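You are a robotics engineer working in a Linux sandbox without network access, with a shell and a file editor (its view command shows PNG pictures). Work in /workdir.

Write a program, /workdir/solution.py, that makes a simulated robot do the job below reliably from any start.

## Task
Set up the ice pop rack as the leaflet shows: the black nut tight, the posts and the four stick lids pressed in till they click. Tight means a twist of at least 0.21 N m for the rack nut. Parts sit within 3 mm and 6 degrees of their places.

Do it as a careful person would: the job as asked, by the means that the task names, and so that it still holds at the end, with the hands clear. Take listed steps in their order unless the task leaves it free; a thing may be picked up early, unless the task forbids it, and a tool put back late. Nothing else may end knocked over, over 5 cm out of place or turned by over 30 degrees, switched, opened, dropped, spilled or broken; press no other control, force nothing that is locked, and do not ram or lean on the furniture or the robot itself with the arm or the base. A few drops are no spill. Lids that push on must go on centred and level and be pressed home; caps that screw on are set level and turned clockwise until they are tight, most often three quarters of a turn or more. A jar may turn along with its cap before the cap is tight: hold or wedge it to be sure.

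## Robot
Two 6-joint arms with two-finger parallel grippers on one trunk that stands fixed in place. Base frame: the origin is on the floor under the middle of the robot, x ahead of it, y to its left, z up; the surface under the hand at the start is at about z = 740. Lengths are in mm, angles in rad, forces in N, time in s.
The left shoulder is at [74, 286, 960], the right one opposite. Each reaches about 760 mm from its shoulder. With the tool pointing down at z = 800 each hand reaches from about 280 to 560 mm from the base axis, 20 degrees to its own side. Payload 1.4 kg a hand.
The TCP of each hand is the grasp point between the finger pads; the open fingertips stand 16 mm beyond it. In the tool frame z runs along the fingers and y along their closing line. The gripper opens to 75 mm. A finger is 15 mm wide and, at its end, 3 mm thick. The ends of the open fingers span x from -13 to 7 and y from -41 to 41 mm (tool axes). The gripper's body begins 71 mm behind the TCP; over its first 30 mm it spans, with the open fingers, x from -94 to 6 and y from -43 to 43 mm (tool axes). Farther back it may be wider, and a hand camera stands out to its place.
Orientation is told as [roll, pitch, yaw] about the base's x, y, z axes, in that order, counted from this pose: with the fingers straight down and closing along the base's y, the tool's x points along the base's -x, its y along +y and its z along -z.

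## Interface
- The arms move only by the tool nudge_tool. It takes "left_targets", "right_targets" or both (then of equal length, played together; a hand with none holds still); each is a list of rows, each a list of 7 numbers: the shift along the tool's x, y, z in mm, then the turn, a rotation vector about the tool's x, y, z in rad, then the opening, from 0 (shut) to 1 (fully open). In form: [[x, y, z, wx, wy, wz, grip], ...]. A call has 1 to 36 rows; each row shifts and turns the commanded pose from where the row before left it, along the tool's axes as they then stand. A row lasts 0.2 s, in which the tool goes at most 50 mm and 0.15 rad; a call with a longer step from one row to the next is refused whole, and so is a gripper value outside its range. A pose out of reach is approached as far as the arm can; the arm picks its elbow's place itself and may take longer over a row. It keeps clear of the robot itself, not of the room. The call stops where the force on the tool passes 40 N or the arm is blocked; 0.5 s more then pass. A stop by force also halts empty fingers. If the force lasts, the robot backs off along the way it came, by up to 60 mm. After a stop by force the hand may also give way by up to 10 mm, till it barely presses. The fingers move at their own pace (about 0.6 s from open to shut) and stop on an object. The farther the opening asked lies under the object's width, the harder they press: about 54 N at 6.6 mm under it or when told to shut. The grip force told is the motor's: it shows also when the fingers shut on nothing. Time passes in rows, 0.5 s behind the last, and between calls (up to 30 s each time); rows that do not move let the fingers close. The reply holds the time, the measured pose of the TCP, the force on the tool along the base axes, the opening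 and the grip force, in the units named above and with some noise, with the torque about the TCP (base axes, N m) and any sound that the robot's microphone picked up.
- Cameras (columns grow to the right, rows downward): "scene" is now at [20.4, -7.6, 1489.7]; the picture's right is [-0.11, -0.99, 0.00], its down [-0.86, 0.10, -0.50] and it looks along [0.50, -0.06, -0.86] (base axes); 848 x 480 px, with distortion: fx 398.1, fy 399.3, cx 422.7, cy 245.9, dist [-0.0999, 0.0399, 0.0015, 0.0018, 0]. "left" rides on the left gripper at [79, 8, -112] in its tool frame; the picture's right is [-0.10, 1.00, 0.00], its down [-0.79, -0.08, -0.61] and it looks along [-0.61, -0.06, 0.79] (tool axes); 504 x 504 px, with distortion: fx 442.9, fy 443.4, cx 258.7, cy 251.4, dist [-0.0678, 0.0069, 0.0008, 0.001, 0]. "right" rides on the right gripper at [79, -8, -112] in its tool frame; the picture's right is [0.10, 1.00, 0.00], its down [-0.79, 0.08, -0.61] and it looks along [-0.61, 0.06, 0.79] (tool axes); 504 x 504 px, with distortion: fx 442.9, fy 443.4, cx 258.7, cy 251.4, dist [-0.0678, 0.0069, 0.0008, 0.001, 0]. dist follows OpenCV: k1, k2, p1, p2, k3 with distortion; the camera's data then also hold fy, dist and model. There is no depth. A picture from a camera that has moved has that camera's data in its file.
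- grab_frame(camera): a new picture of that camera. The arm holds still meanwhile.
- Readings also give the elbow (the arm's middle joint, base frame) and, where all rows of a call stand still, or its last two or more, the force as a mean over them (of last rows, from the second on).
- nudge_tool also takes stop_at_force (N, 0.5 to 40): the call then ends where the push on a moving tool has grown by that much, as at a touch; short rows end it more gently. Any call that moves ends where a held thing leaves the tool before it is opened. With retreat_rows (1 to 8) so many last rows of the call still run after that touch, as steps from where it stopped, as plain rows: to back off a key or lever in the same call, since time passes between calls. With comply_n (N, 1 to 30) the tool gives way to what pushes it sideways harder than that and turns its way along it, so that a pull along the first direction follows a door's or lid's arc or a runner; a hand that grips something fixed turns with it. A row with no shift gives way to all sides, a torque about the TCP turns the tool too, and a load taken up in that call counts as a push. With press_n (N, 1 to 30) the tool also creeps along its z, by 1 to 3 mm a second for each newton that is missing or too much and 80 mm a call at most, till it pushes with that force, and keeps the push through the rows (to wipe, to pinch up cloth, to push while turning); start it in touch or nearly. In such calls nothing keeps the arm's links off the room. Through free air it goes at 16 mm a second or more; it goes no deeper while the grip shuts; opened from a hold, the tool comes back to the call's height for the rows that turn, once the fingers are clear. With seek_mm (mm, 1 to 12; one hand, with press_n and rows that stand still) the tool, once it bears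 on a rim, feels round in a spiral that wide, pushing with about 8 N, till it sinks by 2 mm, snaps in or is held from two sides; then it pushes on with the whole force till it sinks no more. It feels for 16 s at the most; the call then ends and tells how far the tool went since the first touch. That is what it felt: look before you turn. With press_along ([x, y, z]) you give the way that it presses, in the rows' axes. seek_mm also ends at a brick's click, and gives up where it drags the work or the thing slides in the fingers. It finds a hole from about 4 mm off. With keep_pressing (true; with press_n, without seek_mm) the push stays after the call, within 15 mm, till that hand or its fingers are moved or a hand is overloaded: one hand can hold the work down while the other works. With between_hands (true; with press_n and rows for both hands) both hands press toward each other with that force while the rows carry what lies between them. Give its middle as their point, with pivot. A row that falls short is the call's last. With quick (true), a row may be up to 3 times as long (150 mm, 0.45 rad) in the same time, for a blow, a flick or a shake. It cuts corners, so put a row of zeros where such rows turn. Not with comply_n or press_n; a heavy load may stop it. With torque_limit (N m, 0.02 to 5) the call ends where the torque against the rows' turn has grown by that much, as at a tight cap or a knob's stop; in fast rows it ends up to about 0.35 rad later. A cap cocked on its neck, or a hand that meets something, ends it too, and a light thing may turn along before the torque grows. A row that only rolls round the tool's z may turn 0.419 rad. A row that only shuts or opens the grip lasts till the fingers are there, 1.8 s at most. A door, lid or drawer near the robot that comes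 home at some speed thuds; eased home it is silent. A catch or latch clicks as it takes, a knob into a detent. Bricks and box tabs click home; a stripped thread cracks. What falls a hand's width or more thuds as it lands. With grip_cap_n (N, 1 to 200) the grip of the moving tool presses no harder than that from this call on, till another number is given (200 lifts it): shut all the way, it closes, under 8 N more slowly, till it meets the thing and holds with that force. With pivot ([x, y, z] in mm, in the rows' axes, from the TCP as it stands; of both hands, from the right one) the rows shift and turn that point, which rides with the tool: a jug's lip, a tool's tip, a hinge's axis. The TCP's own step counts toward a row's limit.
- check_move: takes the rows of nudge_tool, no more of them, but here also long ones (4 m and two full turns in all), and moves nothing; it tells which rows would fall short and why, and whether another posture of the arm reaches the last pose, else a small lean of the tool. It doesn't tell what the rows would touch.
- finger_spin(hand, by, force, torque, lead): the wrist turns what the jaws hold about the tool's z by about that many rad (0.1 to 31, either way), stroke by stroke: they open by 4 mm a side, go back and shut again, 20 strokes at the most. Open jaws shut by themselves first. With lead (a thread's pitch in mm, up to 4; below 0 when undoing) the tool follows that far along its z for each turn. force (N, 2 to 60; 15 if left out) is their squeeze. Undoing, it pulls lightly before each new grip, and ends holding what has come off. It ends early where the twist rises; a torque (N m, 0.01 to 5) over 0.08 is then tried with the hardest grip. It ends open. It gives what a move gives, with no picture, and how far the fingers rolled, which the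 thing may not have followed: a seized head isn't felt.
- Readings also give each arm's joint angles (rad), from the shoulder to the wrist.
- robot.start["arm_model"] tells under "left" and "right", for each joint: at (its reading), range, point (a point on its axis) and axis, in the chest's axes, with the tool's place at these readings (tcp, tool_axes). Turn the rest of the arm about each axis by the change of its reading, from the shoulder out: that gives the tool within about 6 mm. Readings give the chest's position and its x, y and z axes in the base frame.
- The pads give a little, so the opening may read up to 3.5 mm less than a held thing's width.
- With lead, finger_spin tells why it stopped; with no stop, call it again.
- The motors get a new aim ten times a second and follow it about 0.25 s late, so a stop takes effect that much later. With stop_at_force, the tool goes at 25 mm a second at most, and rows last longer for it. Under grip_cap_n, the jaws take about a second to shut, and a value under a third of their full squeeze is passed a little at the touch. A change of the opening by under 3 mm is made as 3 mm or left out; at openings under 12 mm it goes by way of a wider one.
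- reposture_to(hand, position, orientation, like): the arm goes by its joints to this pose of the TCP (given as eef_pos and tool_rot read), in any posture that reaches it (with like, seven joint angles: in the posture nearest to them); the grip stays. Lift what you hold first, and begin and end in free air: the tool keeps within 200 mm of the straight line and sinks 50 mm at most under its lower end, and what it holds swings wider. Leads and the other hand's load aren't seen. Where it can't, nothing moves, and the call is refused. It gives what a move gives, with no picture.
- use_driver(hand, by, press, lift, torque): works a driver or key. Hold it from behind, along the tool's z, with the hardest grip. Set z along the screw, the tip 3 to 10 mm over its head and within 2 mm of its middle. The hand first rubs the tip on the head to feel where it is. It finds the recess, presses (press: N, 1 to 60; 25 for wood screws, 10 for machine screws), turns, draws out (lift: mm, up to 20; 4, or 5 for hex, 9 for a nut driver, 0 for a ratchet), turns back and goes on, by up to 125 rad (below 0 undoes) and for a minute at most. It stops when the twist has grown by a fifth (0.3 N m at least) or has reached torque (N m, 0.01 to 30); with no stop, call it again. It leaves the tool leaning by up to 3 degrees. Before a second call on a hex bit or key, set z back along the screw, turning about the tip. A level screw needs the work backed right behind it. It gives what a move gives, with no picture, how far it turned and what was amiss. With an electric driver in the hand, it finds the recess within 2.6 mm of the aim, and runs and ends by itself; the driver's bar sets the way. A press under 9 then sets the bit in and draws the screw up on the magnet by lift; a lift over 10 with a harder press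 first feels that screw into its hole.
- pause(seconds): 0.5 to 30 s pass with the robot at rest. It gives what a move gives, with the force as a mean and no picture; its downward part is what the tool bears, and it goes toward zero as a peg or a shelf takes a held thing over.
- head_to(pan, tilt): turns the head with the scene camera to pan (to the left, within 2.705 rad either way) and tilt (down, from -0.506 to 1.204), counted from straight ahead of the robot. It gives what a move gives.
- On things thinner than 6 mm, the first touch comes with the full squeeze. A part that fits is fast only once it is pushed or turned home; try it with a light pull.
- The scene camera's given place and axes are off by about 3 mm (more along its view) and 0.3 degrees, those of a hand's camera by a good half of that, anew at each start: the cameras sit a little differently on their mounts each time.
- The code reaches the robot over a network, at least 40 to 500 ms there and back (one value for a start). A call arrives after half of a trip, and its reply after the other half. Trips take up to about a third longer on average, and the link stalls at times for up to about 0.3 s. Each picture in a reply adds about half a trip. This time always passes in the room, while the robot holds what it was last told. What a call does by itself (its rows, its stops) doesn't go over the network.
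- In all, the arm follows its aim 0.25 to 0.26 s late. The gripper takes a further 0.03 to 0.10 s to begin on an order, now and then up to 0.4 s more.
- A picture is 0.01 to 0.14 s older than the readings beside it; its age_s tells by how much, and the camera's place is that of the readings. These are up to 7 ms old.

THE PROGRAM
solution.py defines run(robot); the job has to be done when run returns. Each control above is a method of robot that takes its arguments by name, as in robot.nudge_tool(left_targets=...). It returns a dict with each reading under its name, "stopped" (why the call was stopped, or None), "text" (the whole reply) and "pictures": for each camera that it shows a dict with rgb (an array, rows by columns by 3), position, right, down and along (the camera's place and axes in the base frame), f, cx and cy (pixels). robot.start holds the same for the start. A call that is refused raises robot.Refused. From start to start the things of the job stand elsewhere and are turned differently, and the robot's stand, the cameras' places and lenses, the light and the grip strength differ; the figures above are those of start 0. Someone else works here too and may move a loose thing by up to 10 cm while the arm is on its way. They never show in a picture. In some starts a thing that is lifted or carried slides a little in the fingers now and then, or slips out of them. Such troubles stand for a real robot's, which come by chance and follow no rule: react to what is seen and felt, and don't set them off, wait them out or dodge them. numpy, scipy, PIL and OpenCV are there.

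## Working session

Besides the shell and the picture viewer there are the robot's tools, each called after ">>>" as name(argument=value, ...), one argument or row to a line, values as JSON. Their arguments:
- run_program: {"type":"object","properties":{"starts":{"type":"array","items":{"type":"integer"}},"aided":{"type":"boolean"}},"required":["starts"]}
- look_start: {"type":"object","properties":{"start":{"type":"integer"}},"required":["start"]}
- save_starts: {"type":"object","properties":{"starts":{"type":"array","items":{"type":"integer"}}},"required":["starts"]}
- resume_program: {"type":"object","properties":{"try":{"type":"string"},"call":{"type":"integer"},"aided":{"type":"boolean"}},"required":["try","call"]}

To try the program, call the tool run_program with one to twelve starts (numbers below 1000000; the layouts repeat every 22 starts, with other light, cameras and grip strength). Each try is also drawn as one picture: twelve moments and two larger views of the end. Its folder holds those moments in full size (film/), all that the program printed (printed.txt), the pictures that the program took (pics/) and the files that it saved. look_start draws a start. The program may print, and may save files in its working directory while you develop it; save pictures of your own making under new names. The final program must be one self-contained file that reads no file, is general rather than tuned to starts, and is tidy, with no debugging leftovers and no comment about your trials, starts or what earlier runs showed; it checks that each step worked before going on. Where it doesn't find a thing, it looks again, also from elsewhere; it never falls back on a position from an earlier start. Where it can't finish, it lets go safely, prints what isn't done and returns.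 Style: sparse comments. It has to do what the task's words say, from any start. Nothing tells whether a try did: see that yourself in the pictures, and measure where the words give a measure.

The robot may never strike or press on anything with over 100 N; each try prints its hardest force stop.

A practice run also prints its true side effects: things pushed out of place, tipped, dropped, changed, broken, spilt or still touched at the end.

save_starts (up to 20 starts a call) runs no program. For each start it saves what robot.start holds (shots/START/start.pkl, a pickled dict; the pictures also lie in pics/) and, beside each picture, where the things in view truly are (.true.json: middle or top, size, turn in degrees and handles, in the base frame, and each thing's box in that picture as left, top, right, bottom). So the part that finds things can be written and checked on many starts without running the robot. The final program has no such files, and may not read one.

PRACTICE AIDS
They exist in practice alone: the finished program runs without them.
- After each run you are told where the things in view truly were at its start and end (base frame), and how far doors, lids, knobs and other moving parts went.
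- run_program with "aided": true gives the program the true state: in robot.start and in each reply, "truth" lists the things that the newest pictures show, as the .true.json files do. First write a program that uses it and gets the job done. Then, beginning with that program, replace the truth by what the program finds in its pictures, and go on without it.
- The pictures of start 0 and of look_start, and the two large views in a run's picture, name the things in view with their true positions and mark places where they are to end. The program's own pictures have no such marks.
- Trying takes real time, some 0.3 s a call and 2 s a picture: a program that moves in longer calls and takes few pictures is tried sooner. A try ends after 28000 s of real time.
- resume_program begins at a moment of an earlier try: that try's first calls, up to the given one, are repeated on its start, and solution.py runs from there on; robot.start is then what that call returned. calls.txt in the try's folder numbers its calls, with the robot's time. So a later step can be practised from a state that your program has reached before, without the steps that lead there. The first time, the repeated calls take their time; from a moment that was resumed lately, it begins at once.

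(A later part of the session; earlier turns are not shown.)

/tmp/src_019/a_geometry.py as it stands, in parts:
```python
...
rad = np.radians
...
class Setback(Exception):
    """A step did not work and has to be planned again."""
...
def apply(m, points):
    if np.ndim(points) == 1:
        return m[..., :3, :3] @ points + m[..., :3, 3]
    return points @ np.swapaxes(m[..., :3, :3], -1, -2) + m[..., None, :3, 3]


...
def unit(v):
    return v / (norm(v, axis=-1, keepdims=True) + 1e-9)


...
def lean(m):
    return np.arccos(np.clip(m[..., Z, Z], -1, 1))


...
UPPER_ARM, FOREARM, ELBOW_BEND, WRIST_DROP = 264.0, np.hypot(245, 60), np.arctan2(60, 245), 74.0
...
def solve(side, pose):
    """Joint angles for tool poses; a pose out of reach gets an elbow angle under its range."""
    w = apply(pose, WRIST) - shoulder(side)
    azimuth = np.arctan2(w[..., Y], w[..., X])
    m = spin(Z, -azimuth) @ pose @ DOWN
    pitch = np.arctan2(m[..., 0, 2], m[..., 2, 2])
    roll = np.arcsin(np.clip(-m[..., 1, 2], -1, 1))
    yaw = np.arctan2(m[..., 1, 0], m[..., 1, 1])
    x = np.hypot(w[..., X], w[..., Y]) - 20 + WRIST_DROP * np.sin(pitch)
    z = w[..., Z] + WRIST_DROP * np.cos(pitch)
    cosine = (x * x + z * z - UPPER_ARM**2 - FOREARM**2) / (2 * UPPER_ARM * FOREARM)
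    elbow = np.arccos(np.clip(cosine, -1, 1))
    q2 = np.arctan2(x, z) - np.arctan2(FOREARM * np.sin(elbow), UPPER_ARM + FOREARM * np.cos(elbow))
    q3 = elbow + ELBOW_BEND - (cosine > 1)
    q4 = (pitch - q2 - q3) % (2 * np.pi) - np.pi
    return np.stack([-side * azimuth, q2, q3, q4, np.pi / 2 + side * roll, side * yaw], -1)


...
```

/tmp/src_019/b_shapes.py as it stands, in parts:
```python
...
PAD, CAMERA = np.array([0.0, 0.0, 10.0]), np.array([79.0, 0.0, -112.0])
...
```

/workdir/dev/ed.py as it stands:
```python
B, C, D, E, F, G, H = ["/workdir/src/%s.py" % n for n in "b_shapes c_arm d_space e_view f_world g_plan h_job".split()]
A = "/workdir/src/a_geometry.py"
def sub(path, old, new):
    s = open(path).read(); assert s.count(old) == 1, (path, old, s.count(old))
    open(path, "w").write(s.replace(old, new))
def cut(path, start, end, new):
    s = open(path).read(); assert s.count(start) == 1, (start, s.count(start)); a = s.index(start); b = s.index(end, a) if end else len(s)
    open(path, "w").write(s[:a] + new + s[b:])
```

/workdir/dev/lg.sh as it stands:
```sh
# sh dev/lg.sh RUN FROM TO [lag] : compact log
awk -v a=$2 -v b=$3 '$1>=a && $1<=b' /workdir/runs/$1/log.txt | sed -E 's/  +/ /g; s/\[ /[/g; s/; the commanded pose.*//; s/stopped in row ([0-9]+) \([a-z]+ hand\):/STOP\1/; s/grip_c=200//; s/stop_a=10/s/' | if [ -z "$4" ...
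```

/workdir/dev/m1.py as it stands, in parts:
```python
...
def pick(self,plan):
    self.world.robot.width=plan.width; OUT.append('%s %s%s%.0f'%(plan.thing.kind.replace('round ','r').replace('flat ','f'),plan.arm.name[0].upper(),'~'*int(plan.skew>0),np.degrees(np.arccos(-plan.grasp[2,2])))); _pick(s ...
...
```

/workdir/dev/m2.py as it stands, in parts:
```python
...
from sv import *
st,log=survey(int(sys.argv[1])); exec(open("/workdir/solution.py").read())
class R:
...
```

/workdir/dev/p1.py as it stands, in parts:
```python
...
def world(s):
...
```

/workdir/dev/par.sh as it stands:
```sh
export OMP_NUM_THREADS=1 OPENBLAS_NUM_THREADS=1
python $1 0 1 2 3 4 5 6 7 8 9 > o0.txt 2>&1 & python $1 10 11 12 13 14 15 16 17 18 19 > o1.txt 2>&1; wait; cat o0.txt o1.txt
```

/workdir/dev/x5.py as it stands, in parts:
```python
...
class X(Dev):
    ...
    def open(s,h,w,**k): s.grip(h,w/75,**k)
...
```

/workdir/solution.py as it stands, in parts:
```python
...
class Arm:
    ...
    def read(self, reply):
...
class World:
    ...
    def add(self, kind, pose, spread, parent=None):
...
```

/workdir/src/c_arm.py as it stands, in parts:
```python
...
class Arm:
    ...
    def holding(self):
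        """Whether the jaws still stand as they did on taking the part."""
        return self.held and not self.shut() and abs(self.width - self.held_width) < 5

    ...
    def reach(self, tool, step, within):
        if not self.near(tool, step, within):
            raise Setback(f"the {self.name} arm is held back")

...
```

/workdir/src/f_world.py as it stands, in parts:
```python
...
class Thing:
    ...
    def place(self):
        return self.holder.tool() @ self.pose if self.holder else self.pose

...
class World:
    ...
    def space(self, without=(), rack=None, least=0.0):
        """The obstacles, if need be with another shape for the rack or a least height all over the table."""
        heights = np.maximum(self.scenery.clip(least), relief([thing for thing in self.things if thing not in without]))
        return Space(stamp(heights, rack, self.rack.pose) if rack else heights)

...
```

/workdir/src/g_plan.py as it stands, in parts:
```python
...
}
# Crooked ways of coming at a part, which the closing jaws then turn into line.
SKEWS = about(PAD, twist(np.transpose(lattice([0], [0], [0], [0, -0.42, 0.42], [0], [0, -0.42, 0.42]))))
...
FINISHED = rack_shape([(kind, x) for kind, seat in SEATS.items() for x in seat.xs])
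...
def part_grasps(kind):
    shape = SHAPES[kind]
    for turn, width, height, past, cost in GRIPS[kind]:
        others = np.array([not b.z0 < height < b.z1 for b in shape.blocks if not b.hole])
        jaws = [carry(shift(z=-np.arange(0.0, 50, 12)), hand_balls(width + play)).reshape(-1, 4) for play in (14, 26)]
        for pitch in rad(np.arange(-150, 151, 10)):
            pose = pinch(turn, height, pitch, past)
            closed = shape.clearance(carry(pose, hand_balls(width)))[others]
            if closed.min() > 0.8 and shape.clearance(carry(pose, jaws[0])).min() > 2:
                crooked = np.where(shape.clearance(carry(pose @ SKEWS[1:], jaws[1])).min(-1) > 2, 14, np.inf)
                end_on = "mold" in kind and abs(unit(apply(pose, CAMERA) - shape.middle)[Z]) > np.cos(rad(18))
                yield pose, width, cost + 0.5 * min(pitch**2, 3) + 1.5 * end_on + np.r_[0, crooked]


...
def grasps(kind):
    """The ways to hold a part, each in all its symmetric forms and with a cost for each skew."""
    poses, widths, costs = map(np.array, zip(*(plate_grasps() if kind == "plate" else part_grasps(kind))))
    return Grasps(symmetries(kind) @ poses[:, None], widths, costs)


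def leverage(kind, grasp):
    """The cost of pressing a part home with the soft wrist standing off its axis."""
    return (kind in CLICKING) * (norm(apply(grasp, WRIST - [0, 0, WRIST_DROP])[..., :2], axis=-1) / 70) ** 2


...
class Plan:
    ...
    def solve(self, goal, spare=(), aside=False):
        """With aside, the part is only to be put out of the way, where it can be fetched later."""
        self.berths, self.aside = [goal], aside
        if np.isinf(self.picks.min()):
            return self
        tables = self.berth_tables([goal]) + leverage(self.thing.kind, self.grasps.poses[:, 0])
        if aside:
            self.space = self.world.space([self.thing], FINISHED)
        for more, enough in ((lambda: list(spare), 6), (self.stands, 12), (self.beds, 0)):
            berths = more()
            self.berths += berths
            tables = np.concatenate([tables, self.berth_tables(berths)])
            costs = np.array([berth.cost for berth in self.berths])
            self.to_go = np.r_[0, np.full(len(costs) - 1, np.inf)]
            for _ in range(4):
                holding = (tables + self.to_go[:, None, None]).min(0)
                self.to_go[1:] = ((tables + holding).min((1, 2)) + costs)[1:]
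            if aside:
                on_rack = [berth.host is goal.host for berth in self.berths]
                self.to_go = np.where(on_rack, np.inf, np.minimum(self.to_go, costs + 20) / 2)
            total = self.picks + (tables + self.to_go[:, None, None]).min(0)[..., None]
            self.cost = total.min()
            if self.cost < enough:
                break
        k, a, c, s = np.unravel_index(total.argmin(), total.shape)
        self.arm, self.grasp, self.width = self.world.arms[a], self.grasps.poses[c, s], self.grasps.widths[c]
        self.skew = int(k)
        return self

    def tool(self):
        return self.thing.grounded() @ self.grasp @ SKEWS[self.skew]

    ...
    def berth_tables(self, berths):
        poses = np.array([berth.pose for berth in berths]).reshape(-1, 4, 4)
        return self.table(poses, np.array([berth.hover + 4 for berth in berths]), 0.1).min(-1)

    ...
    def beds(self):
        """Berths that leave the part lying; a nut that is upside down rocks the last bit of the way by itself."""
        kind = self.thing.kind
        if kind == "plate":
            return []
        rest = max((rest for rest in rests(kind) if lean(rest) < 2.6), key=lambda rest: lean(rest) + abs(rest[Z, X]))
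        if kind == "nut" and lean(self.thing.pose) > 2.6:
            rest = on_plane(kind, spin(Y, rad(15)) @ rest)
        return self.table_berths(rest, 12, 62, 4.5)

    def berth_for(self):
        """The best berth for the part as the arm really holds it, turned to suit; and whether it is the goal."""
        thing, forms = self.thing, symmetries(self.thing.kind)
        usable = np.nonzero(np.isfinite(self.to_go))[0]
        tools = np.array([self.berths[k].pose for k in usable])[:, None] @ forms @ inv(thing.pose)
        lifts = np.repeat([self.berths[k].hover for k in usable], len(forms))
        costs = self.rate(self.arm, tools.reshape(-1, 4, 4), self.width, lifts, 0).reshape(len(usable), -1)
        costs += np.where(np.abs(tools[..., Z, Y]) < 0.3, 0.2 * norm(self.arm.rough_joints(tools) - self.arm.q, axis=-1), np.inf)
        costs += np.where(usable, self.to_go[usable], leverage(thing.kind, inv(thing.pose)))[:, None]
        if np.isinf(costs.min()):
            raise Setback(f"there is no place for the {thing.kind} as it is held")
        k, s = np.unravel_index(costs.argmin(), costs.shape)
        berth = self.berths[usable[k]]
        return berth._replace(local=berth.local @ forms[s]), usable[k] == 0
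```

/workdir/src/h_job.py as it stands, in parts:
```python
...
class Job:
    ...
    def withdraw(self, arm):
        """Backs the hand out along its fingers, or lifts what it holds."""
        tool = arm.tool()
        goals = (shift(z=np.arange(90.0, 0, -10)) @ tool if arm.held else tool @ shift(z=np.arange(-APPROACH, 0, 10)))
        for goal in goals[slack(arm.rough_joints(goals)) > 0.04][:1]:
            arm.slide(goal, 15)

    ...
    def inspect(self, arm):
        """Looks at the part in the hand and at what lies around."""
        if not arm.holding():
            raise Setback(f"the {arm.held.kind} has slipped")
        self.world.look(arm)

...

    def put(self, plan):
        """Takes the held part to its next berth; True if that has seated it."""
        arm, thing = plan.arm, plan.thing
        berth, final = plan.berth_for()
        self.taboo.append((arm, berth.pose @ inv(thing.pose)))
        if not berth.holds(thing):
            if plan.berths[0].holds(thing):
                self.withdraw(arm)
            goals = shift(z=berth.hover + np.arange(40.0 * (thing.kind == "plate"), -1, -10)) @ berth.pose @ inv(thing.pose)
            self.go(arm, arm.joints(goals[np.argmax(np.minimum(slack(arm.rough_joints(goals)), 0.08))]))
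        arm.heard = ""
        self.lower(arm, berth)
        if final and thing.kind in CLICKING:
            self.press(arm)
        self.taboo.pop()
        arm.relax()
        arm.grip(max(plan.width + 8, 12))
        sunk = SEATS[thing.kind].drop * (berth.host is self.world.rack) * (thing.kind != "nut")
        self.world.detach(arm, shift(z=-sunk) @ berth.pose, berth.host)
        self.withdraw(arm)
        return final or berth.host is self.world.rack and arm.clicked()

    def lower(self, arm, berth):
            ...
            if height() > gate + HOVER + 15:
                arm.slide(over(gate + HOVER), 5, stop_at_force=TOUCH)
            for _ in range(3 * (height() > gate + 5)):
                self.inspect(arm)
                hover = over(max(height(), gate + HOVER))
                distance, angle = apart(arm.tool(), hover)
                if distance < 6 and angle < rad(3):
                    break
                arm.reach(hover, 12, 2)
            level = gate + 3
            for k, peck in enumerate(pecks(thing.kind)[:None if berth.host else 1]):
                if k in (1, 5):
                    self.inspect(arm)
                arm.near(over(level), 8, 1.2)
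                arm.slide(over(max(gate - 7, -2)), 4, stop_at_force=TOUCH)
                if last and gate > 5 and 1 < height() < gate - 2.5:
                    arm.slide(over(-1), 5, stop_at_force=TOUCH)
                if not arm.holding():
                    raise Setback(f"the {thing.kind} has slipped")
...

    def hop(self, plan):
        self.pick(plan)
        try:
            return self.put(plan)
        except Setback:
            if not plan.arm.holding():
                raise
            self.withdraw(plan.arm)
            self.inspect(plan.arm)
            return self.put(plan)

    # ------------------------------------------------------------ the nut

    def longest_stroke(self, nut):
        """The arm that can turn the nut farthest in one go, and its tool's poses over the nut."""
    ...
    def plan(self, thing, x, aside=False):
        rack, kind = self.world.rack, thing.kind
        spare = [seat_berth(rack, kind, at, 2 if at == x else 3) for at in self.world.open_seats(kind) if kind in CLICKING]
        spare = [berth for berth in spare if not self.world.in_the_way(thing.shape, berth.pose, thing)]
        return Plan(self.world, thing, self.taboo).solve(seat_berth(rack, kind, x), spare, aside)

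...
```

View /tmp/m.png

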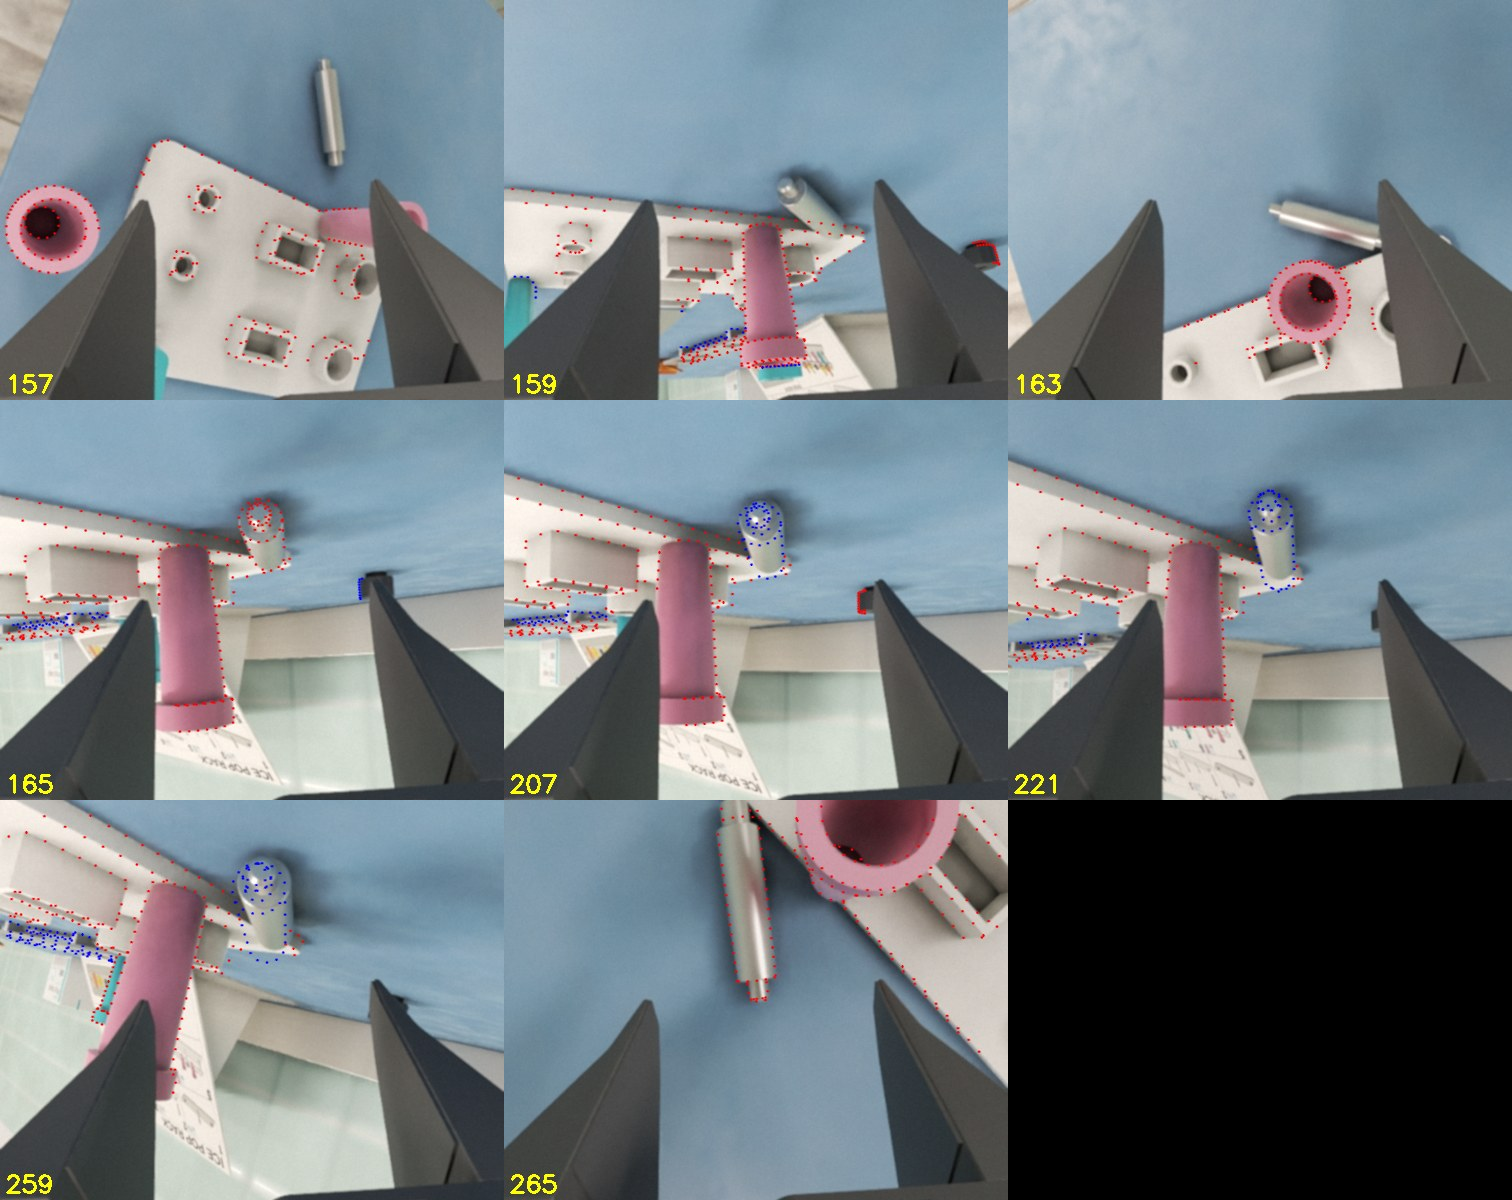

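```bash
cd /workdir; W=170 sh dev/lg.sh 020_start30 482 514; W=170 sh dev/lg.sh 020_start30 539 575;  ls runs/020_start30/ov | awk -F. '$1>480 && $1<660' | tr '\n' ' '
```

```text
482 976.0 look 0.2s base 0.60 d0.7; flat lid 0.65 d1.0; flat lid 0.76 d1.6; round lid 0.68 d0.8;
482 976.0 identified flat mold[520.6 198.3 762.6] l80 [31.1 93.5 16.9]
482 976.0 J.pick flat mold[454.3 465.5 752.4] l84 left w47 pitch50 skew0 cost5.0
483 986.3 - l 23 at [424.2 540.2 815.8] F [2.1 1.6 -0.9] Tz 0.02 w 75.0 
484 986.3 look 0.2s flat mold 0.80 d0.6;
485 987.6 - l 1 at [425.2 540.8 816.4] F [-1.3 -1.4 -0.1] Tz -0.02 w 61.0  
486 988.9 - l 3 at [429.1 541.7 815.3] F [-1.9 -2.1 0.5] Tz -0.02 w 61.0 
487 990.8 - l 6 at [436.9 521.6 782.3] F [1.3 0.2 -0.4] Tz 0.00 w 61.0 
488 992.6 - l 6 at [439.5 510.6 766. ] F [0.4 0.7 -0.9] Tz -0.02 w 61.0 s 
489 994.1 - l 1 at [440.6 510.4 767.2] F [-0.9 -0.7 -0.3] Tz -0.01 w 44.7  
490 995.6 - l 4 at [441.4 509.8 790.7] F [-0.5 0.1 -1.5] Tz -0.02 w 44.7 held [468.5 423.1 772. ] 
491 995.6 tracked [1.5 0.2 2.7] [-0.7 6.2 0.6]
491 995.6 look 0.4s flat mold 0.93 d4.5;
491 995.6 J.put flat mold[456.1 461.5 779.7] l91 left w47 pitch50 skew0 cost5.0
491 995.6 !! SETBACK there is no place for the flat mold as it is held
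492 998.5 - l 8 at [441.4 509.1 880.5] F [-0.3 0. -0.6] Tz 0.01 w 44.7 held [467.7 418.7 869.6] 
493 998.5 look 0.5s flat mold 0.86 d0.5;
493 998.5 J.put flat mold[456.4 461.2 869.2] l91 left w47 pitch50 skew0 cost5.0
493 998.5 !! SETBACK there is no place for the flat mold as it is held
494 1000.4 - l 3 at [440.9 509.2 902.3] F [0.1 -0.2 -0.6] Tz 0.00 w 44.7 held [467.4 418.9 890.7] 
494 1000.4 J.set_down left
495 1002.1 - l 4 at [444.2 521.7 812.9] F [1.1 0. -0.4] Tz -0.02 w 44.7 held [489.9 440.8 794.2] 
496 1005.2 - l 12 at [448.8 521.9 769. ] F [-0.5 0.3 3.2] Tz 0.00 w 44.7 held [495.3 440.9 752.8] s 
496 1005.2 J.let_go left
496 1005.2 W.lose flat mold[473.4 479. 754.6] l88
497 1006.0 - l 1 at [446.8 523.1 765.1] F [0.3 -0.1 0. ] Tz 0.01 w 58.7  
498 1007.9 - l 6 at [432.1 550.3 815.5] F [0.6 0. -0.6] Tz 0.01 w 58.7 
498 1007.9 J.install flat mold
498 1007.9 J.scan (38, 3) 2
499 1014.9 - l 31 at [363.4 462.1 941.1] F [1.5 -0.2 -1.7] Tz -0.05 w 74.7 
500 1014.9 look 0.1s mold board 0.79 d1.1;
501 1017.9 - l 10 at [370. 426.4 1007.8] F [-0.7 -0.3 -0.8] Tz -0.02 w 74.7 
502 1017.9 look 0.1s mold board 0.69 d1.1;
502 1017.9 identified flat mold[474.2 478.7 752. ] l85 [-50.3 85.9 9.5]
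502 1017.9 J.pick flat mold[474.2 478.7 752. ] l85 left w47 pitch50 skew0 cost4.4
503 1027.6 - l 23 at [430.4 548.6 816.4] F [0.2 0.2 0.8] Tz 0.01 w 74.7 
504 1027.6 look 0.2s flat mold 0.81 d1.9;
505 1029.0 - l 1 at [430.8 548.2 816.5] F [0.3 -0.1 0.3] Tz -0.01 w 61.7  
506 1030.9 - l 6 at [444.5 528.5 783.6] F [-0.1 -1. 0.2] Tz 0.01 w 61.7 
507 1032.7 - l 6 at [449.9 518.8 765.3] F [-0.5 -0.5 1. ] Tz -0.01 w 61.7 s 
508 1034.3 - l 1 at [450.5 517.8 766.2] F [0.4 1.4 0.9] Tz 0.01 w 44.7  
509 1035.8 - l 4 at [450.6 517.4 787.6] F [-0.3 0.5 0.1] Tz 0.02 w 44.7 held [495.9 440.8 769.8] 
510 1035.8 tracked [2.9 0.2 2.7] [-0.5 4.8 -0.2]
510 1035.8 look 0.4s flat mold 0.93 d5.1;
510 1035.8 J.put flat mold[476.2 474.4 777. ] l89 left w47 pitch50 skew0 cost4.4
510 1035.8 !! SETBACK there is no place for the flat mold as it is held
511 1038.6 - l 8 at [450.5 515.8 875.3] F [-0.6 -0.2 0.5] Tz -0.01 w 44.7 held [497.6 435.2 864. ] 
512 1038.6 look 0.5s flat mold 0.78 d0.7;
512 1038.6 J.put flat mold[475.6 473.7 865. ] l87 left w47 pitch50 skew0 cost4.4
513 1042.1 - l 34 at [519.2 356.5 911. ] F [-0.2 0.5 0.3] Tz 0.00 w 0.0 held [501. 270.2 879.6] STOP9 the held thing left the tool
513 1042.1 !! SETBACK the left arm was stopped: STOP9 the held thing left the tool
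513 1042.1 J.let_go left
513 1042.1 W.lose flat mold[511.6 311.4 891.1] l75
514 1043.6 - l 1 at [519.3 356.5 911.5] F [0.3 0.3 0.2] Tz 0.01 w 14.0  
514 1043.6 J.survey
514 1043.6 J.scan (462, 3) 12
539 1100.3 look 0.2s mold board 0.82 d1.4; flat mold 0.69 d1.2;
539 1100.3 identified flat mold[509.9 416.3 762.6] l93 [-13.4 99. -4.6]
539 1100.3 identified flat mold[520. 198.6 763. ] l80 [31.2 93.4 17.4]
539 1100.3 identified round lid[499.4 -525.9 761.7] l110 [-21.1 -91.8 -33.5]
539 1100.3 identified round lid[619.2 -209.5 766.6] l112 [-27.7 88.8 -36.7]
539 1100.3 identified flat lid[327.9 -456.6 761.3] l106 [-91. 30.9 -27.5]
539 1100.3 identified flat lid[344.2 -313.4 759.7] l107 [66.5 69. -28.6]
539 1100.3 found base[466.8 -43.8 797.6] l0
539 1100.3 found mold board[499.2 301.2 754.9] l0
539 1100.3 found lid board[466. -401.1 773.2] l0
539 1100.3 found plate rest[614.6 4.9 746.7] l0
539 1100.3 found flat mold[509.9 416.5 762.5] l93
539 1100.3 found flat mold[520. 198.6 763. ] l80
539 1100.3 found round lid[499.1 -525.9 761.8] l110
539 1100.3 found round lid[619.2 -209.6 766.6] l112
539 1100.3 found flat lid[327.9 -456.6 761.3] l106
539 1100.3 found flat lid[344.2 -313.4 759.7] l107
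539 1100.3 STATE [('round mold', -54.0)] cpu 147
539 1100.3 J.install flat mold
539 1100.3 J.pick flat mold[509.9 416.5 762.5] l93 left w30 pitch80 skew0 cost3.1
540 1116.2 - r 21 at [210.7 -491. 984.1] F [0.7 1. 0.5] Tz -0.06 w 74.5 
541 1118.9 - l 10 at [502. 473. 835.] F [-2.6 -1.8 -0.2] Tz -0.01 w 74.6 
542 1118.9 look 0.2s flat mold 0.86 d1.9;
543 1120.4 - l 1 at [501.9 472.8 834.3] F [0.3 1.4 0. ] Tz -0.02 w 43.6  
544 1122.2 - l 6 at [502.4 462.7 797. ] F [0.3 0.1 1.2] Tz 0.01 w 43.6 
545 1123.0 - l 1 at [502.4 461.6 793.1] F [-1.6 -1.2 -0.1] Tz -0.01 w 43.6 
546 1124.0 - l 1 at [505.1 462.6 797. ] F [1.4 1.4 0.9] Tz 0.00 w 43.6 
547 1124.8 - l 1 at [502.2 461.2 793.6] F [1.7 1.1 0.7] Tz 0.01 w 43.6 
548 1126.7 - l 6 at [504.2 456.8 776.5] F [-0.6 0.2 -0.1] Tz -0.02 w 43.6 s 
549 1128.2 - l 1 at [504. 457.7 776.6] F [0. 0.2 0.2] Tz 0.02 w 28.9  
550 1129.7 - l 4 at [504.4 456.8 800.6] F [0.2 0.6 -0.4] Tz 0.02 w 28.9 held [516.5 371. 791.3] 
551 1129.7 look 0.5s flat mold 0.86 d0.8;
551 1129.7 J.put flat mold[510.5 413.7 790. ] l92 left w30 pitch80 skew0 cost3.1
552 1136.9 - l 29 at [454.6 -145.9 936.5] F [0.5 0.5 0.6] Tz 0.04 w 28.7 held [467.1 -145.4 849.7] 
552 1136.9 J.lower left base[467.6 -146.8 765.1] l0
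553 1136.9 tracked [-10.3 -0.4 5.6] [-0.6 -29. 0.9]
553 1136.9 look 0.7s flat mold 0.74 d31.1;
554 1141.7 - l 16 at [447.1 -148.7 951.4] F [-1. 1.8 -0.5] Tz 0.01 w 28.7 held [469.5 -149.5 864.8] 
555 1142.5 - l 1 at [445.7 -145.8 950.3] F [0.8 0. -1.6] Tz 0.05 w 28.7 held [467.3 -145.9 863.5] 
556 1143.4 - l 1 at [445.1 -146. 952.3] F [-0.7 0.2 -0.4] Tz -0.01 w 28.7 held [466.4 -146.5 865.5] 
557 1143.4 tracked [8.8 0.2 3. ] [1.4 -14. 0.5]
557 1143.4 look 0.7s flat mold 0.86 d6.8; round lid 0.82 d1.3;
558 1149.7 - l 24 at [320. 35.8 1088.8] F [1.2 -0.7 -0.2] Tz 0.01 w 28.7 held [335.1 34.6 992.7] 
559 1150.6 - l 1 at [318.8 36. 1087. ] F [0.8 0.2 0.3] Tz -0.02 w 28.7 held [333. 35.7 990.8] 
560 1151.4 - l 1 at [320.8 34.7 1087.6] F [-0.5 0.6 -0.9] Tz -0.05 w 28.7 held [335.2 34.5 991.4] 
561 1152.3 - l 1 at [320.5 35.5 1087.7] F [1.4 -1.8 -0.3] Tz 0.03 w 28.7 held [335.2 35.2 991.5] 
562 1152.3 look 0.7s base 0.69 d0.1; flat mold 0.88 d0.1; round lid 0.77 d0.1;
563 1155.6 - l 9 at [277.9 94.5 1135.3] F [0.2 -0.7 0.2] Tz -0.01 w 28.7 held [292.8 94.1 1039.1] 
564 1156.4 - l 1 at [276.8 95.6 1135.3] F [-0.1 -1.5 0.9] Tz -0.02 w 28.7 held [291.6 95. 1039.1] 
565 1157.3 - l 1 at [276.8 96. 1134.9] F [0.2 -1.4 0.5] Tz -0.01 w 28.7 held [291.6 95.5 1038.7] 
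566 1158.1 - l 1 at [277.9 96.8 1134. ] F [-0.7 0.7 -1.3] Tz 0.03 w 28.7 held [291.9 96.5 1037.7] 
567 1161.8 - l 15 at [326.3 24. 1074.8] F [-0.2 1.2 0.3] Tz 0.02 w 28.7 held [340.7 24.2 978.5] 
568 1162.6 - l 1 at [328.8 22.2 1075.5] F [-0.7 1.1 -1.1] Tz 0.00 w 28.7 held [343.4 22.1 979.3] 
569 1163.4 - l 1 at [330.5 21.4 1077.7] F [-0.6 1.6 -2.9] Tz -0.01 w 28.7 held [345.9 21.1 981.6] 
570 1164.3 - l 1 at [330.1 22.7 1076.1] F [0.8 -0.8 0. ] Tz 0.01 w 28.7 held [344.6 22.5 979.8] 
571 1165.7 - l 4 at [332.2 19.4 1071.6] F [0.1 1.2 -1. ] Tz -0.04 w 28.7 held [346.5 19.2 975.3] s 
572 1166.5 - l 1 at [331. 20.4 1069.9] F [0. -0.9 0.7] Tz 0.00 w 28.7 held [345.1 20.3 973.6] 
573 1166.5 look 0.7s base 0.79 d0.9; flat mold 0.87 d0.1; round lid 0.78 d0.9;
574 1171.0 - l 15 at [282.2 86.1 1132. ] F [0.3 -0.2 -0.7] Tz 0.01 w 28.7 held [296.2 85.3 1035.7] 
575 1171.9 - l 1 at [282.1 86.8 1134. ] F [0.1 -0.5 -0.3] Tz 0.03 w 28.7 held [296.8 85.6 1037.8] 
0482.jpg 0484.jpg 0491.jpg 0493.jpg 0500.jpg 0502.jpg 0504.jpg 0510.jpg 0512.jpg 0516.jpg 0518.jpg 0520.jpg 0522.jpg 0524.jpg 0526.jpg 0529.jpg 0531.jpg 0533.jpg 0535.jpg 0537.jpg 0539.jpg 0542.jpg 0551.jpg 0553.jpg 0557.jpg 0562.jpg 0573.jpg 0598.jpg 0630.jpg 0636.jpg 0638.jpg 0640.jpg 0647.jpg 0649.jpg 0659.jpg 
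```

```bash
cd /workdir/dev; cat > /tmp/e1.py <<'EOF'
from ed import *
sub(A,'''    q3 = elbow + ELBOW_BEND - (cosine > 1)
''','''    q3 = elbow + ELBOW_BEND
''')
sub(A,'''a pose out of reach gets an elbow angle under its range.''','''for a pose out of reach the elbow is straight, which is under its range.''')
sub(G,'''                end_on = "mold" in kind and abs(unit(apply(pose, CAMERA) - shape.middle)[Z]) > np.cos(rad(18))
                yield pose, width, cost + 0.5 * min(pitch**2, 3) + 1.5 * end_on + np.r_[0, crooked]
''','''                end_on = abs(unit(apply(pose, CAMERA) - shape.middle)[Z]) > np.cos(rad(18))
                yield pose, width, cost + 0.5 * min(pitch**2, 3) + end_on * END_ON.get(kind, 0) + np.r_[0, crooked]
''')
sub(G,'''# Crooked ways''','''END_ON = {"post": 5, "round mold": 1.5, "flat mold": 1.5}  # the cost of seeing a part only from its end
# Crooked ways''')
cut(G,'''        tables = self.berth_tables([goal])''','''    def tool(self)''','''        self.tables = self.berth_tables([goal]) + leverage(self.thing.kind, self.grasps.poses[:, 0])
        self.untried = [lambda: list(spare), self.stands, self.beds]
        if aside:
            self.space = self.world.space([self.thing], FINISHED)
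        for enough in (6, 12, 0):
            self.widen()
            total = self.picks + self.onward()[..., None]
            self.cost = total.min()
            if self.cost < enough:
                break
        k, a, c, s = np.unravel_index(total.argmin(), total.shape)
        self.arm, self.grasp, self.width = self.world.arms[a], self.grasps.poses[c, s], self.grasps.widths[c]
        self.skew = int(k)
        return self

    def widen(self):
        """Takes in the next sort of berths, and reckons the cost of going on from each berth."""
        more = self.untried.pop(0)()
        self.berths += more
        self.tables = np.concatenate([self.tables, self.berth_tables(more)])
        costs = np.array([berth.cost for berth in self.berths])
        self.to_go = np.r_[0, np.full(len(costs) - 1, np.inf)]
        for _ in range(4):
            self.to_go[1:] = ((self.tables + self.onward()).min((1, 2)) + costs)[1:]
        if self.aside:
            on_rack = [berth.host is self.world.rack for berth in self.berths]
            self.to_go = np.where(on_rack, np.inf, np.minimum(self.to_go, costs + 20) / 2)

    def onward(self):
        """The cost of getting to the goal, by the arm and the grasp that hold the part."""
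        return (self.tables + self.to_go[:, None, None]).min(0)

''')
sub(G,'''        if np.isinf(costs.min()):
            raise''','''        if np.isinf(costs.min()) and self.untried:
            self.widen()
            return self.berth_for()
        if np.isinf(costs.min()):
            raise''')
sub(G,'lean(self.thing.pose) > 2.6','lean(self.thing.place()) > 2.6')
sub(H,'''    def put(self, plan):
        """Takes the held part to its next berth; True if that has seated it."""
        arm, thing = plan.arm, plan.thing
        berth, final = plan.berth_for()
''','''    def put(self, plan, berth, final):
        """Takes the held part to a berth; True if that has seated it."""
        arm, thing = plan.arm, plan.thing
''')
sub(H,'''                    break
                arm.reach(hover, 12, 2)
''','''                    break
                if angle > rad(12):
                    raise Setback(f"the {thing.kind} has turned in the hand")
                arm.reach(hover, 12, 2)
''')
cut(H,'    def hop(self','    # ----------------------------------------------------------- - the nut'.replace('- - the','-- the'),'''    def hop(self, plan):
        """Moves a part to its next berth; True if that has seated it."""
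        self.pick(plan)
        for last in (False, False, True):
            berth, final = plan.berth_for()
            try:
                return self.put(plan, berth, final)
            except Setback:
                if last or not plan.arm.holding():
                    raise
                self.withdraw(plan.arm)
                self.inspect(plan.arm)

''')
EOF
PYTHONPATH=. python /tmp/e1.py; grep -n "solve(" ../src/*.py | grep -v "linalg\|def solve"; cat tail.py; cp o0.txt /tmp/o0_old.txt; time sh par.sh m1.py
```

```text
../src/c_arm.py:58:        self.q = solve(self.side, self.pose)
../src/c_arm.py:71:        self.q = solve(self.side, self.pose)
../src/c_arm.py:111:        return solve(self.side, inv(self.mount()) @ tools) - self.error[ZEROS]
../src/c_arm.py:177:        self.lead = solve(self.side, self.command) - self.q
../src/h_job.py:241:            aim = solve(arm.side, arm.command) + arm.yielding(arm.q, more)
../src/h_job.py:374:        return Plan(self.world, thing, self.taboo).solve(seat_berth(rack, kind, x), spare, aside)


# ================= development only =================
import os, pickle, time, traceback
np.set_printoptions(suppress=True, linewidth=200, precision=1)
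_S = dict(calls=0, t=0.0, looks=0, depth=0)
_F = open("log.txt", "w", buffering=1)
def L(*a): print("%3d %5.1f" % (_S["calls"], _S["t"]), "  " * _S["depth"], *a, file=_F)
def _name(a):
    if isinstance(a, Thing): return "%s%s l%.0f" % (a.kind, a.middle(), np.degrees(lean(a.place())))
    if isinstance(a, Arm): return a.name
    if isinstance(a, Plan): return "%s %s w%.0f pitch%.0f skew%d cost%.1f" % (_name(a.thing), a.arm.name, a.width, np.degrees(np.arccos(-a.grasp[2, 2])), a.skew, a.cost)
    if isinstance(a, Berth): return "%s%s l%.0f" % (a.host.kind if a.host else "table", a.pose[:3, 3], np.degrees(lean(a.pose)))
    if isinstance(a, np.ndarray): return str(a.shape)
    return str(a)[:40]
def _wrap(cls, name):
    f = getattr(cls, name)
    def g(self, *a, **k):
        L("%s.%s" % (cls.__name__[0], name), *map(_name, a)); _S["depth"] += 1
        try: return f(self, *a, **k)
        except Setback as e:
            if not hasattr(e, "told"): e.told = 1; L("!! SETBACK", e)
            raise
        finally: _S["depth"] -= 1
    setattr(cls, name, g)
for _n in "survey scan pick put lower press set_down let_go screw tighten install make_room check".split(): _wrap(Job, _n)
_wrap(World, "lose")
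class _Robot:
    def __init__(s, r): s.r, s.start, s.Refused = r, r.start, r.Refused
    def __getattr__(s, n):
        def call(**k):
            _S["calls"] += 1; r = getattr(s.r, n)(**k); _S["t"] = r.get("time", _S["t"]); _S["reply"] = r
            if "truth" in r: _S["truth"] = r["truth"]
            return r
        return call
_play = Arm.play
def play(self, poses, **o):
    self.heard, old = "", self.heard; ok = _play(self, poses, **o)
    t = self.tool(); d = untwist(self.command @ inv(self.pose))[3:]
    L("-", self.name[0], len(poses), "at", t[:3, 3], "lag", self.command[:3, 3] - self.pose[:3, 3], np.degrees(d), "F", self.force, "Tz %.2f w %.1f" % (self.torque[2], self.width),
      *(["held", self.held.place()[:3, 3]] if self.held else []), *(["%s=%s" % (k[:6], v) for k, v in o.items()]), self.heard, self.stopped[:150])
    self.heard = old + self.heard
    return ok
Arm.play = play
_look, _regain = World.look, World.regain
def regain(self, view, thing, old):
    p = thing.middle(); r = _regain(self, view, thing, old)
    if r: L("  regained", thing.kind, thing.middle() - p, "was %.2f" % old.score)
    else: _S["bad"].append("%s %.2f/%.2f" % (thing.kind, old.score, old.share))
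    return r
def look(self, arm):
    t0 = time.process_time(); _S["bad"] = []; before = {t: inv(arm.tool()) @ t.place() for t in self.things}
    os.makedirs("lk", exist_ok=True)
    pickle.dump(dict(arms=[{k: getattr(a, k) for k in _ARM + ["grasp", "taken"] if k != "lens"} for a in self.arms], cov=np.float32(self.covariance), seated=self.seated, lost=self.lost,
                     things=[(t.kind, t.pose, t.slot, t.holder and t.holder.name) for t in self.things]), open("lk/look_%04d.pkl" % (_S["calls"] + 1), "wb"))
    v = _look(self, arm); _S["looks"] += 1; im = np.array(_S["reply"]["pictures"][arm.name]["rgb"])[:400].copy()
    for t in self.things:
        if t.holder in (None, arm):
            o, _ = v.outline(t.shape, t.place(), self.in_front(v, t.shape, t.place(), t), 150)
            for p in v.pixels(apply(t.place(), o.points)): cv2.circle(im, tuple(np.int32(p * 8)), 5, (255, 0, 0) if t in v.used else (0, 0, 255), -1, cv2.LINE_AA, 3)
    os.makedirs("ov", exist_ok=True); cv2.putText(im, str(_S["calls"]), (5, 392), 0, 0.8, (255, 255, 0), 2)
    cv2.imwrite("ov/%04d.jpg" % _S["calls"], im[..., ::-1], [cv2.IMWRITE_JPEG_QUALITY, 88])
    L("look %.1fs" % (time.process_time() - t0), *["%s %.2f d%.1f;" % (t.kind, s, norm(apply(before[t], t.shape.middle) - apply(inv(arm.tool()), t.middle()))) for t, s in v.used.items()], *(["BAD", *_S["bad"]] if _S["bad"] else []))
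    return v
World.look, World.regain = look, regain
_track, _identify = World.track, World.identify
def track(self, view, thing):
    old = thing.pose
    try: _track(self, view, thing)
    finally:
        d = untwist(shift(*-PAD) @ thing.pose @ inv(old) @ shift(*PAD))
        if norm(d[:3]) > 2.5 or norm(d[3:]) > 0.05: L("  tracked", d[:3], np.degrees(d[3:]))
def identify(self, kind, *a):
    r = _identify(self, kind, *a)
    if r and self.scenery.min() < 741 and _S["calls"] > 30: L("  identified", _name(self.things[-1]), self.things[-1].pose[:3, 2] * 100)
    return r
World.track, World.identify = track, identify
_ARM = "error anchor command lead free_lead opening lens lens_mount lens_offsets held_width".split()
def _save(job):
    w = job.world
    pickle.dump(dict(arms=[{k: getattr(a, k) for k in _ARM} for a in w.arms], cov=w.covariance, scenery=np.float16(w.scenery - 740), seated=w.seated, lost=w.lost,
                     things=[(t.kind, t.pose, t.slot) for t in w.things]), open("state_%04d.pkl" % _S["calls"], "wb"))
    L("STATE", [(k, x) for k, x in w.seated][-1:], "cpu %.0f" % time.process_time())
def _load(robot, path):
    st = pickle.load(open(path, "rb")); robot.start = {**robot.start, "pictures": {n: a["lens"] for n, a in zip(("left", "right"), st["arms"])}}
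    job = Job(robot); w = job.world
    for a, d in zip(w.arms, st["arms"]): a.__dict__.update(d)
    w.covariance, w.scenery, w.seated, w.lost = st["cov"], np.float32(st["scenery"]) + 740, st["seated"], st["lost"]
    w.things = [Thing(k, p, s) for k, p, s in st["things"]]; w.rack.shape = rack_shape(w.seated)
    return job
_install, _survey = Job.install, Job.survey
def install(self, kind):
    _install(self, kind); _save(self)
def survey(self):
    _survey(self)
    for t in self.world.things: L("found", _name(t))
    _save(self)
Job.install, Job.survey = install, survey
_run = run
def run(robot):
    robot = _Robot(robot)
    try:
        if RESUME:
            _S["calls"] = int(RESUME[-8:-4]); job = _load(robot, RESUME)
            try: resumed(job)
            except Setback as e: print("Not done", e)
            job.persist(job.park)
        else: _run(robot)
    except Exception:
        L(traceback.format_exc()); print(traceback.format_exc()[-200:])
    L("END cpu %.0f looks %d rss %d" % (time.process_time(), _S["looks"], __import__("resource").getrusage(0).ru_maxrss / 1024))
def resumed(job):
    job.persist(job.make_room) if not job.world.seated else 0
    for kind in SEATS:
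        for _ in job.world.open_seats(kind): job.persist(job.install, kind)
RESUME = None
0 rss 517 cpu 38 sim 765 calls 345 looks 69 post R30, post L0, plate R25, nut R10, rmold L20, rmold L40, fmold R60, fmold L70, rlid R90, rlid R10, rlid R130, rlid R80, rlid L20, flid R110, flid R80, flid R20, flid R120, flid R80, flid R10
1 rss 644 cpu 31 sim 797 calls 361 looks 71 post L50, post R0, post L0, plate L25, nut L20, rmold R20, rmold L20, fmold L40, fmold L30, rlid R60, rlid R10, rlid R100, rlid R60, rlid L20, flid R90, flid R80, flid R30, flid R130, flid R80, flid R10
2 rss 712 cpu 25 sim 723 calls 321 looks 63 post L50, post R0, post L0, plate R25, nut L20, rmold R20, rmold R20, fmold L40, fmold L30, rlid R10, rlid R70, rlid R10, flid R70, flid R20, flid R140, flid R80, flid R10
3 rss 740 cpu 30 sim 771 calls 335 looks 66 flid L110, post L30, post L0, plate L25, nut L20, rmold R10, rmold L10, fmold L10, fmold L30, rlid R60, rlid L10, rlid R70, rlid R60, rlid R10, flid L80, flid R20, flid R70, flid R20
4 rss 740 cpu 27 sim 799 calls 373 looks 68 flid R50, flid R~150, post L30, post L0, plate L25, nut L20, rmold L30, rmold L20, fmold L30, fmold R30, rlid L80, rlid R20, rlid R60, rlid R80, rlid L20, flid L50, flid L20, flid R80, flid R20
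5 rss 740 cpu 29 sim 852 calls 392 looks 72 post L60, post R0, post L10, plate R42, nut L40, rmold L50, rmold L50, fmold R40, fmold L50, rlid R60, rlid R60, rlid R30, rlid R150, rlid L80, rlid R20, flid R60, flid R40, flid R80, flid R80, flid R20
6 rss 740 cpu 34 sim 840 calls 385 looks 74 fmold L70, post L30, post L0, rlid R120, plate L25, nut L10, rmold R20, rmold L20, fmold L40, fmold L60, rlid R80, rlid R10, rlid L100, rlid L60, rlid L10, flid R80, flid R40, flid L10, flid R60, flid R80, flid R10
7 rss 742 cpu 29 sim 779 calls 345 looks 68 flid R80, post L50, post R0, post L0, plate L25, nut R0, rmold L20, rmold L30, fmold L40, fmold L40, rlid R80, rlid R10, rlid R90, rlid R60, rlid R10, flid R20, flid R~80, flid R80, flid R10
8 rss 742 cpu 27 sim 830 calls 390 looks 72 post L50, post R0, post L0, rlid R70, plate R33, nut L20, rmold R20, rmold L20, fmold L50, fmold L30, rlid R60, rlid R20, rlid R90, rlid L20, flid R80, flid L80, flid L20, flid R90, flid R80, flid R20
9 rss 742 cpu 29 sim 746 calls 329 looks 65 flid R100, post R0, post L0, plate R25, nut R0, rmold R10, rmold R40, fmold L50, fmold L20, rlid R60, rlid R10, rlid R80, rlid R10, flid R80, flid R10, flid R90, flid R80, flid R10
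10 rss 597 cpu 34 sim 752 calls 335 looks 65 post L10, post L0, plate L25, nut L0, rmold L10, rmold L80, fmold L20, fmold L10, rlid L60, rlid R10, rlid R90, rlid L10, flid R70, flid R50, flid L10, flid R140, flid R80, flid R10
11 rss 708 cpu 25 sim 725 calls 318 looks 63 post L30, post L0, plate L25, nut L20, rmold L20, rmold L10, fmold L30, fmold L10, rlid R70, rlid R10, rlid R110, rlid R60, rlid R10, flid R80, flid R20, flid R60, flid R10
12 rss 708 cpu 36 sim 826 calls 372 looks 75 post R30, post L0, rlid R60, plate R17, nut R10, rmold R20, rmold L50, fmold L40, fmold R30, fmold L30, rlid R60, rlid R10, rlid R110, rlid R80, rlid R10, flid R140, flid L80, flid R20, flid R100, flid R80, flid R10
13 rss 708 cpu 36 sim 830 calls 362 looks 71 post R10, post L0, rlid R90, plate L25, nut R50, rmold R10, rmold L40, fmold R10, fmold L100, fmold R40, rlid R60, rlid R10, rlid R70, rlid R10, flid R100, flid R80, flid R10, flid L150, flid L80, flid R10
14 rss 708 cpu 34 sim 744 calls 330 looks 65 post R30, post L0, plate L25, nut R40, rmold R0, rmold R0, fmold L40, fmold L0, rlid R110, rlid R60, rlid R10, rlid R110, rlid R60, rlid R10, flid R80, flid R10, flid R80, flid R10
15 rss 741 cpu 24 sim 800 calls 374 looks 68 post L30, post L0, flid R60, plate R25, nut L50, rmold L30, rmold L20, fmold L40, fmold L30, rlid R90, rlid R20, rlid R120, rlid R80, rlid L20, flid R50, flid L20, flid L70, flid L80, flid R20
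16 rss 741 cpu 31 sim 802 calls 361 looks 70 post L10, post L0, plate L25, nut L10, rmold L20, rmold L20, fmold R20, fmold L10, rlid R90, rlid L20, rlid R100, rlid R60, rlid L10, flid R100, flid R80, flid L20, flid L150, flid R80, flid R10
17 rss 741 cpu 31 sim 773 calls 344 looks 68 post L10, post L0, rlid R70, plate L25, nut L0, rmold L10, rmold L0, fmold L20, fmold L40, rlid R20, rlid R40, rlid R10, flid R110, flid R80, flid R40, flid L10, flid R150, flid R80, flid R10
18 rss 741 cpu 31 sim 771 calls 342 looks 68 post R30, post L0, plate L25, nut R20, rmold L40, rmold L120, rmold L60, fmold R20, fmold R0, rlid R60, rlid R10, rlid R80, rlid R10, flid R110, flid R80, flid R20, flid R120, flid R80, flid R10
19 rss 741 cpu 30 sim 818 calls 370 looks 74 fmold R40, post R50, post R0, post L0, plate R17, nut L20, rmold R30, rmold L20, fmold R30, fmold L40, rlid R60, rlid R60, rlid R20, rlid R80, rlid R10, flid R100, flid R80, flid R20, flid R110, flid R80, flid R10
real	5m14.324s
user	10m2.210s
sys	0m4.802s
```

```bash
cd /workdir; cat dev/build.sh; sh dev/build.sh; awk 'length>120 {print FILENAME": "FNR": "length": "$0}' src/*.py; python - <<'EOF'
import ast,re,collections
src=open('/workdir/solution.py').read(); t=ast.parse(src)
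names=collections.Counter(re.findall(r'[A-Za-z_]\w*',re.sub(r'""".*?"""|#.*','',src)))
defs=set()
for n in ast.walk(t):
    if isinstance(n,(ast.FunctionDef,ast.ClassDef)): defs.add(n.name)
    if isinstance(n,ast.Name) and isinstance(n.ctx,ast.Store): defs.add(n.id)
    if isinstance(n,ast.Attribute) and isinstance(n.ctx,ast.Store): defs.add(n.attr)
    if isinstance(n,ast.arg): defs.add(n.arg)
print([d for d in defs if names[d]<2])
for f in ast.walk(t):
    if isinstance(f,ast.FunctionDef):
        st={n.id for n in ast.walk(f) if isinstance(n,ast.Name) and isinstance(n.ctx,ast.Store)}|{a.arg for a in f.args.args}
        ld={n.id for n in ast.walk(f) if isinstance(n,ast.Name) and isinstance(n.ctx,ast.Load)}
        if st-ld-{'_','self'}: print(f.name,st-ld-{'_','self'})
EOF
```

```text
cd /workdir; cat src/[a-z]_*.py $@ > solution.py; python -c "import solution" ; wc -l solution.py; date
2366 solution.py
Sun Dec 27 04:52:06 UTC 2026
src/b_shapes.py: 174: 121:     return Shape(SHAPES["base"].blocks + [b for kind, x in seated for b in moved(SHAPES[kind].blocks, x, SEATS[kind].z)])
src/d_space.py: 76: 124:             usable = nodes[:2] + [q for q in nodes[2:] if slack(q) > 0.05 and self.gap(arm.balls(q, hand), margin) > margin]
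src/e_view.py: 176: 123:         return Fit(pose, information, score, np.average(hits * (1 - spilt), weights=np.maximum(outline.weights, 1)), share)
src/e_view.py: 301: 125:         template, angles = np.zeros((2, 2 * half + 1, 2 * half + 1)), 2 * (np.arctan2(tangents[:, Y], tangents[:, X]) + turn)
src/e_view.py: 320: 121:     return [(match, shift(z=height) @ pose) for match, pose in peaks(matches, turns, CELLS[::2, ::2])[:3] if match > 0.3]
src/f_world.py: 177: 121:         return view.locate(thing.shape, thing.tint, pose, doubt, self.in_front(view, thing.shape, pose, thing), self.rng)
src/f_world.py: 221: 122:             leads = [(match, pose, view) for view, ground in zip(views, maps) for match, pose in footprints(kind, ground)]
src/f_world.py: 225: 128:             leads = [(match, pose, view) for match, pose in footprints(kind, ground) for view in self.facing(views, kind, pose)]
src/f_world.py: 233: 129:                 if fit.score > (GOOD if kind == "base" else FAIR) and fit.share > 0.45 and fit.score + 0.3 * fit.share > best[0]:
src/f_world.py: 262: 126:             u, v = np.int32(view.pixels(apply(thing.place(), view.outline(thing.shape, thing.place(), [], 2000)[0].points))).T
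src/f_world.py: 280: 123:                 guesses += [pose for _, pose in self.standing(kind) if lookup(view.silhouette(SHAPES[kind], pose), centre)]
src/f_world.py: 420: 122:                     lengths.append(norm(np.ptp(view.pixels(apply(pose, post.shape.middles)), axis=0)) * (fit.share > 0.5))
src/f_world.py: 435: 124:                 leads += [(match, shift(z=height) @ pose, view) for match, pose in traces(grain, points, tangents, 1, count)
src/f_world.py: 454: 129:                       traces(grain / (seen[..., None] + 0.3), edges.points, edges.tangents, 2)[:3] if self.on_table(pose[:3, 3])]
src/g_plan.py: 14: 124:                   (ALONG, 37.6, 50, 5, 1), (ACROSS, 20.5, 50, 8, 1), (ALONG, 35.3, 20, 4, 1.5), (ACROSS, 17.8, 20, 8, 1.5)],
src/g_plan.py: 17: 131:     "flat lid": [(ACROSS, 8, height, 5, 0) for height in (24, 32, 41)] + [(ALONG, 17.8, height, 5, 0.7) for height in (24, 32, 41)]
src/g_plan.py: 66: 123:                                         (40, 56, crosswise, 5, 2), (120, 56, crosswise, 5, 3), (80, 23, lengthwise, 0, 4)):
src/g_plan.py: 124: 127:     disc = np.vstack([np.c_[ring(r), np.full((RING, 2), (21, 20))] for r in np.arange(radius - 20, 0, -35)] + [[0, 0, 21, 20]])
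src/g_plan.py: 246: 129:         costs += np.where(np.abs(tools[..., Z, Y]) < 0.3, 0.2 * norm(self.arm.rough_joints(tools) - self.arm.q, axis=-1), np.inf)
src/h_job.py: 175: 124:             goals = shift(z=berth.hover + np.arange(40.0 * (thing.kind == "plate"), -1, -10)) @ berth.pose @ inv(thing.pose)
src/h_job.py: 310: 121:                 strokes += [(min(NUT_STEP * (b - a), 3) + 1.5 * pitch, arm, poses[a:b]) for a, b in edges.reshape(-1, 2)]
src/h_job.py: 372: 123:         spare = [seat_berth(rack, kind, at, 2 if at == x else 3) for at in self.world.open_seats(kind) if kind in CLICKING]
['heading', 'run']
candidates {'uv'}
```

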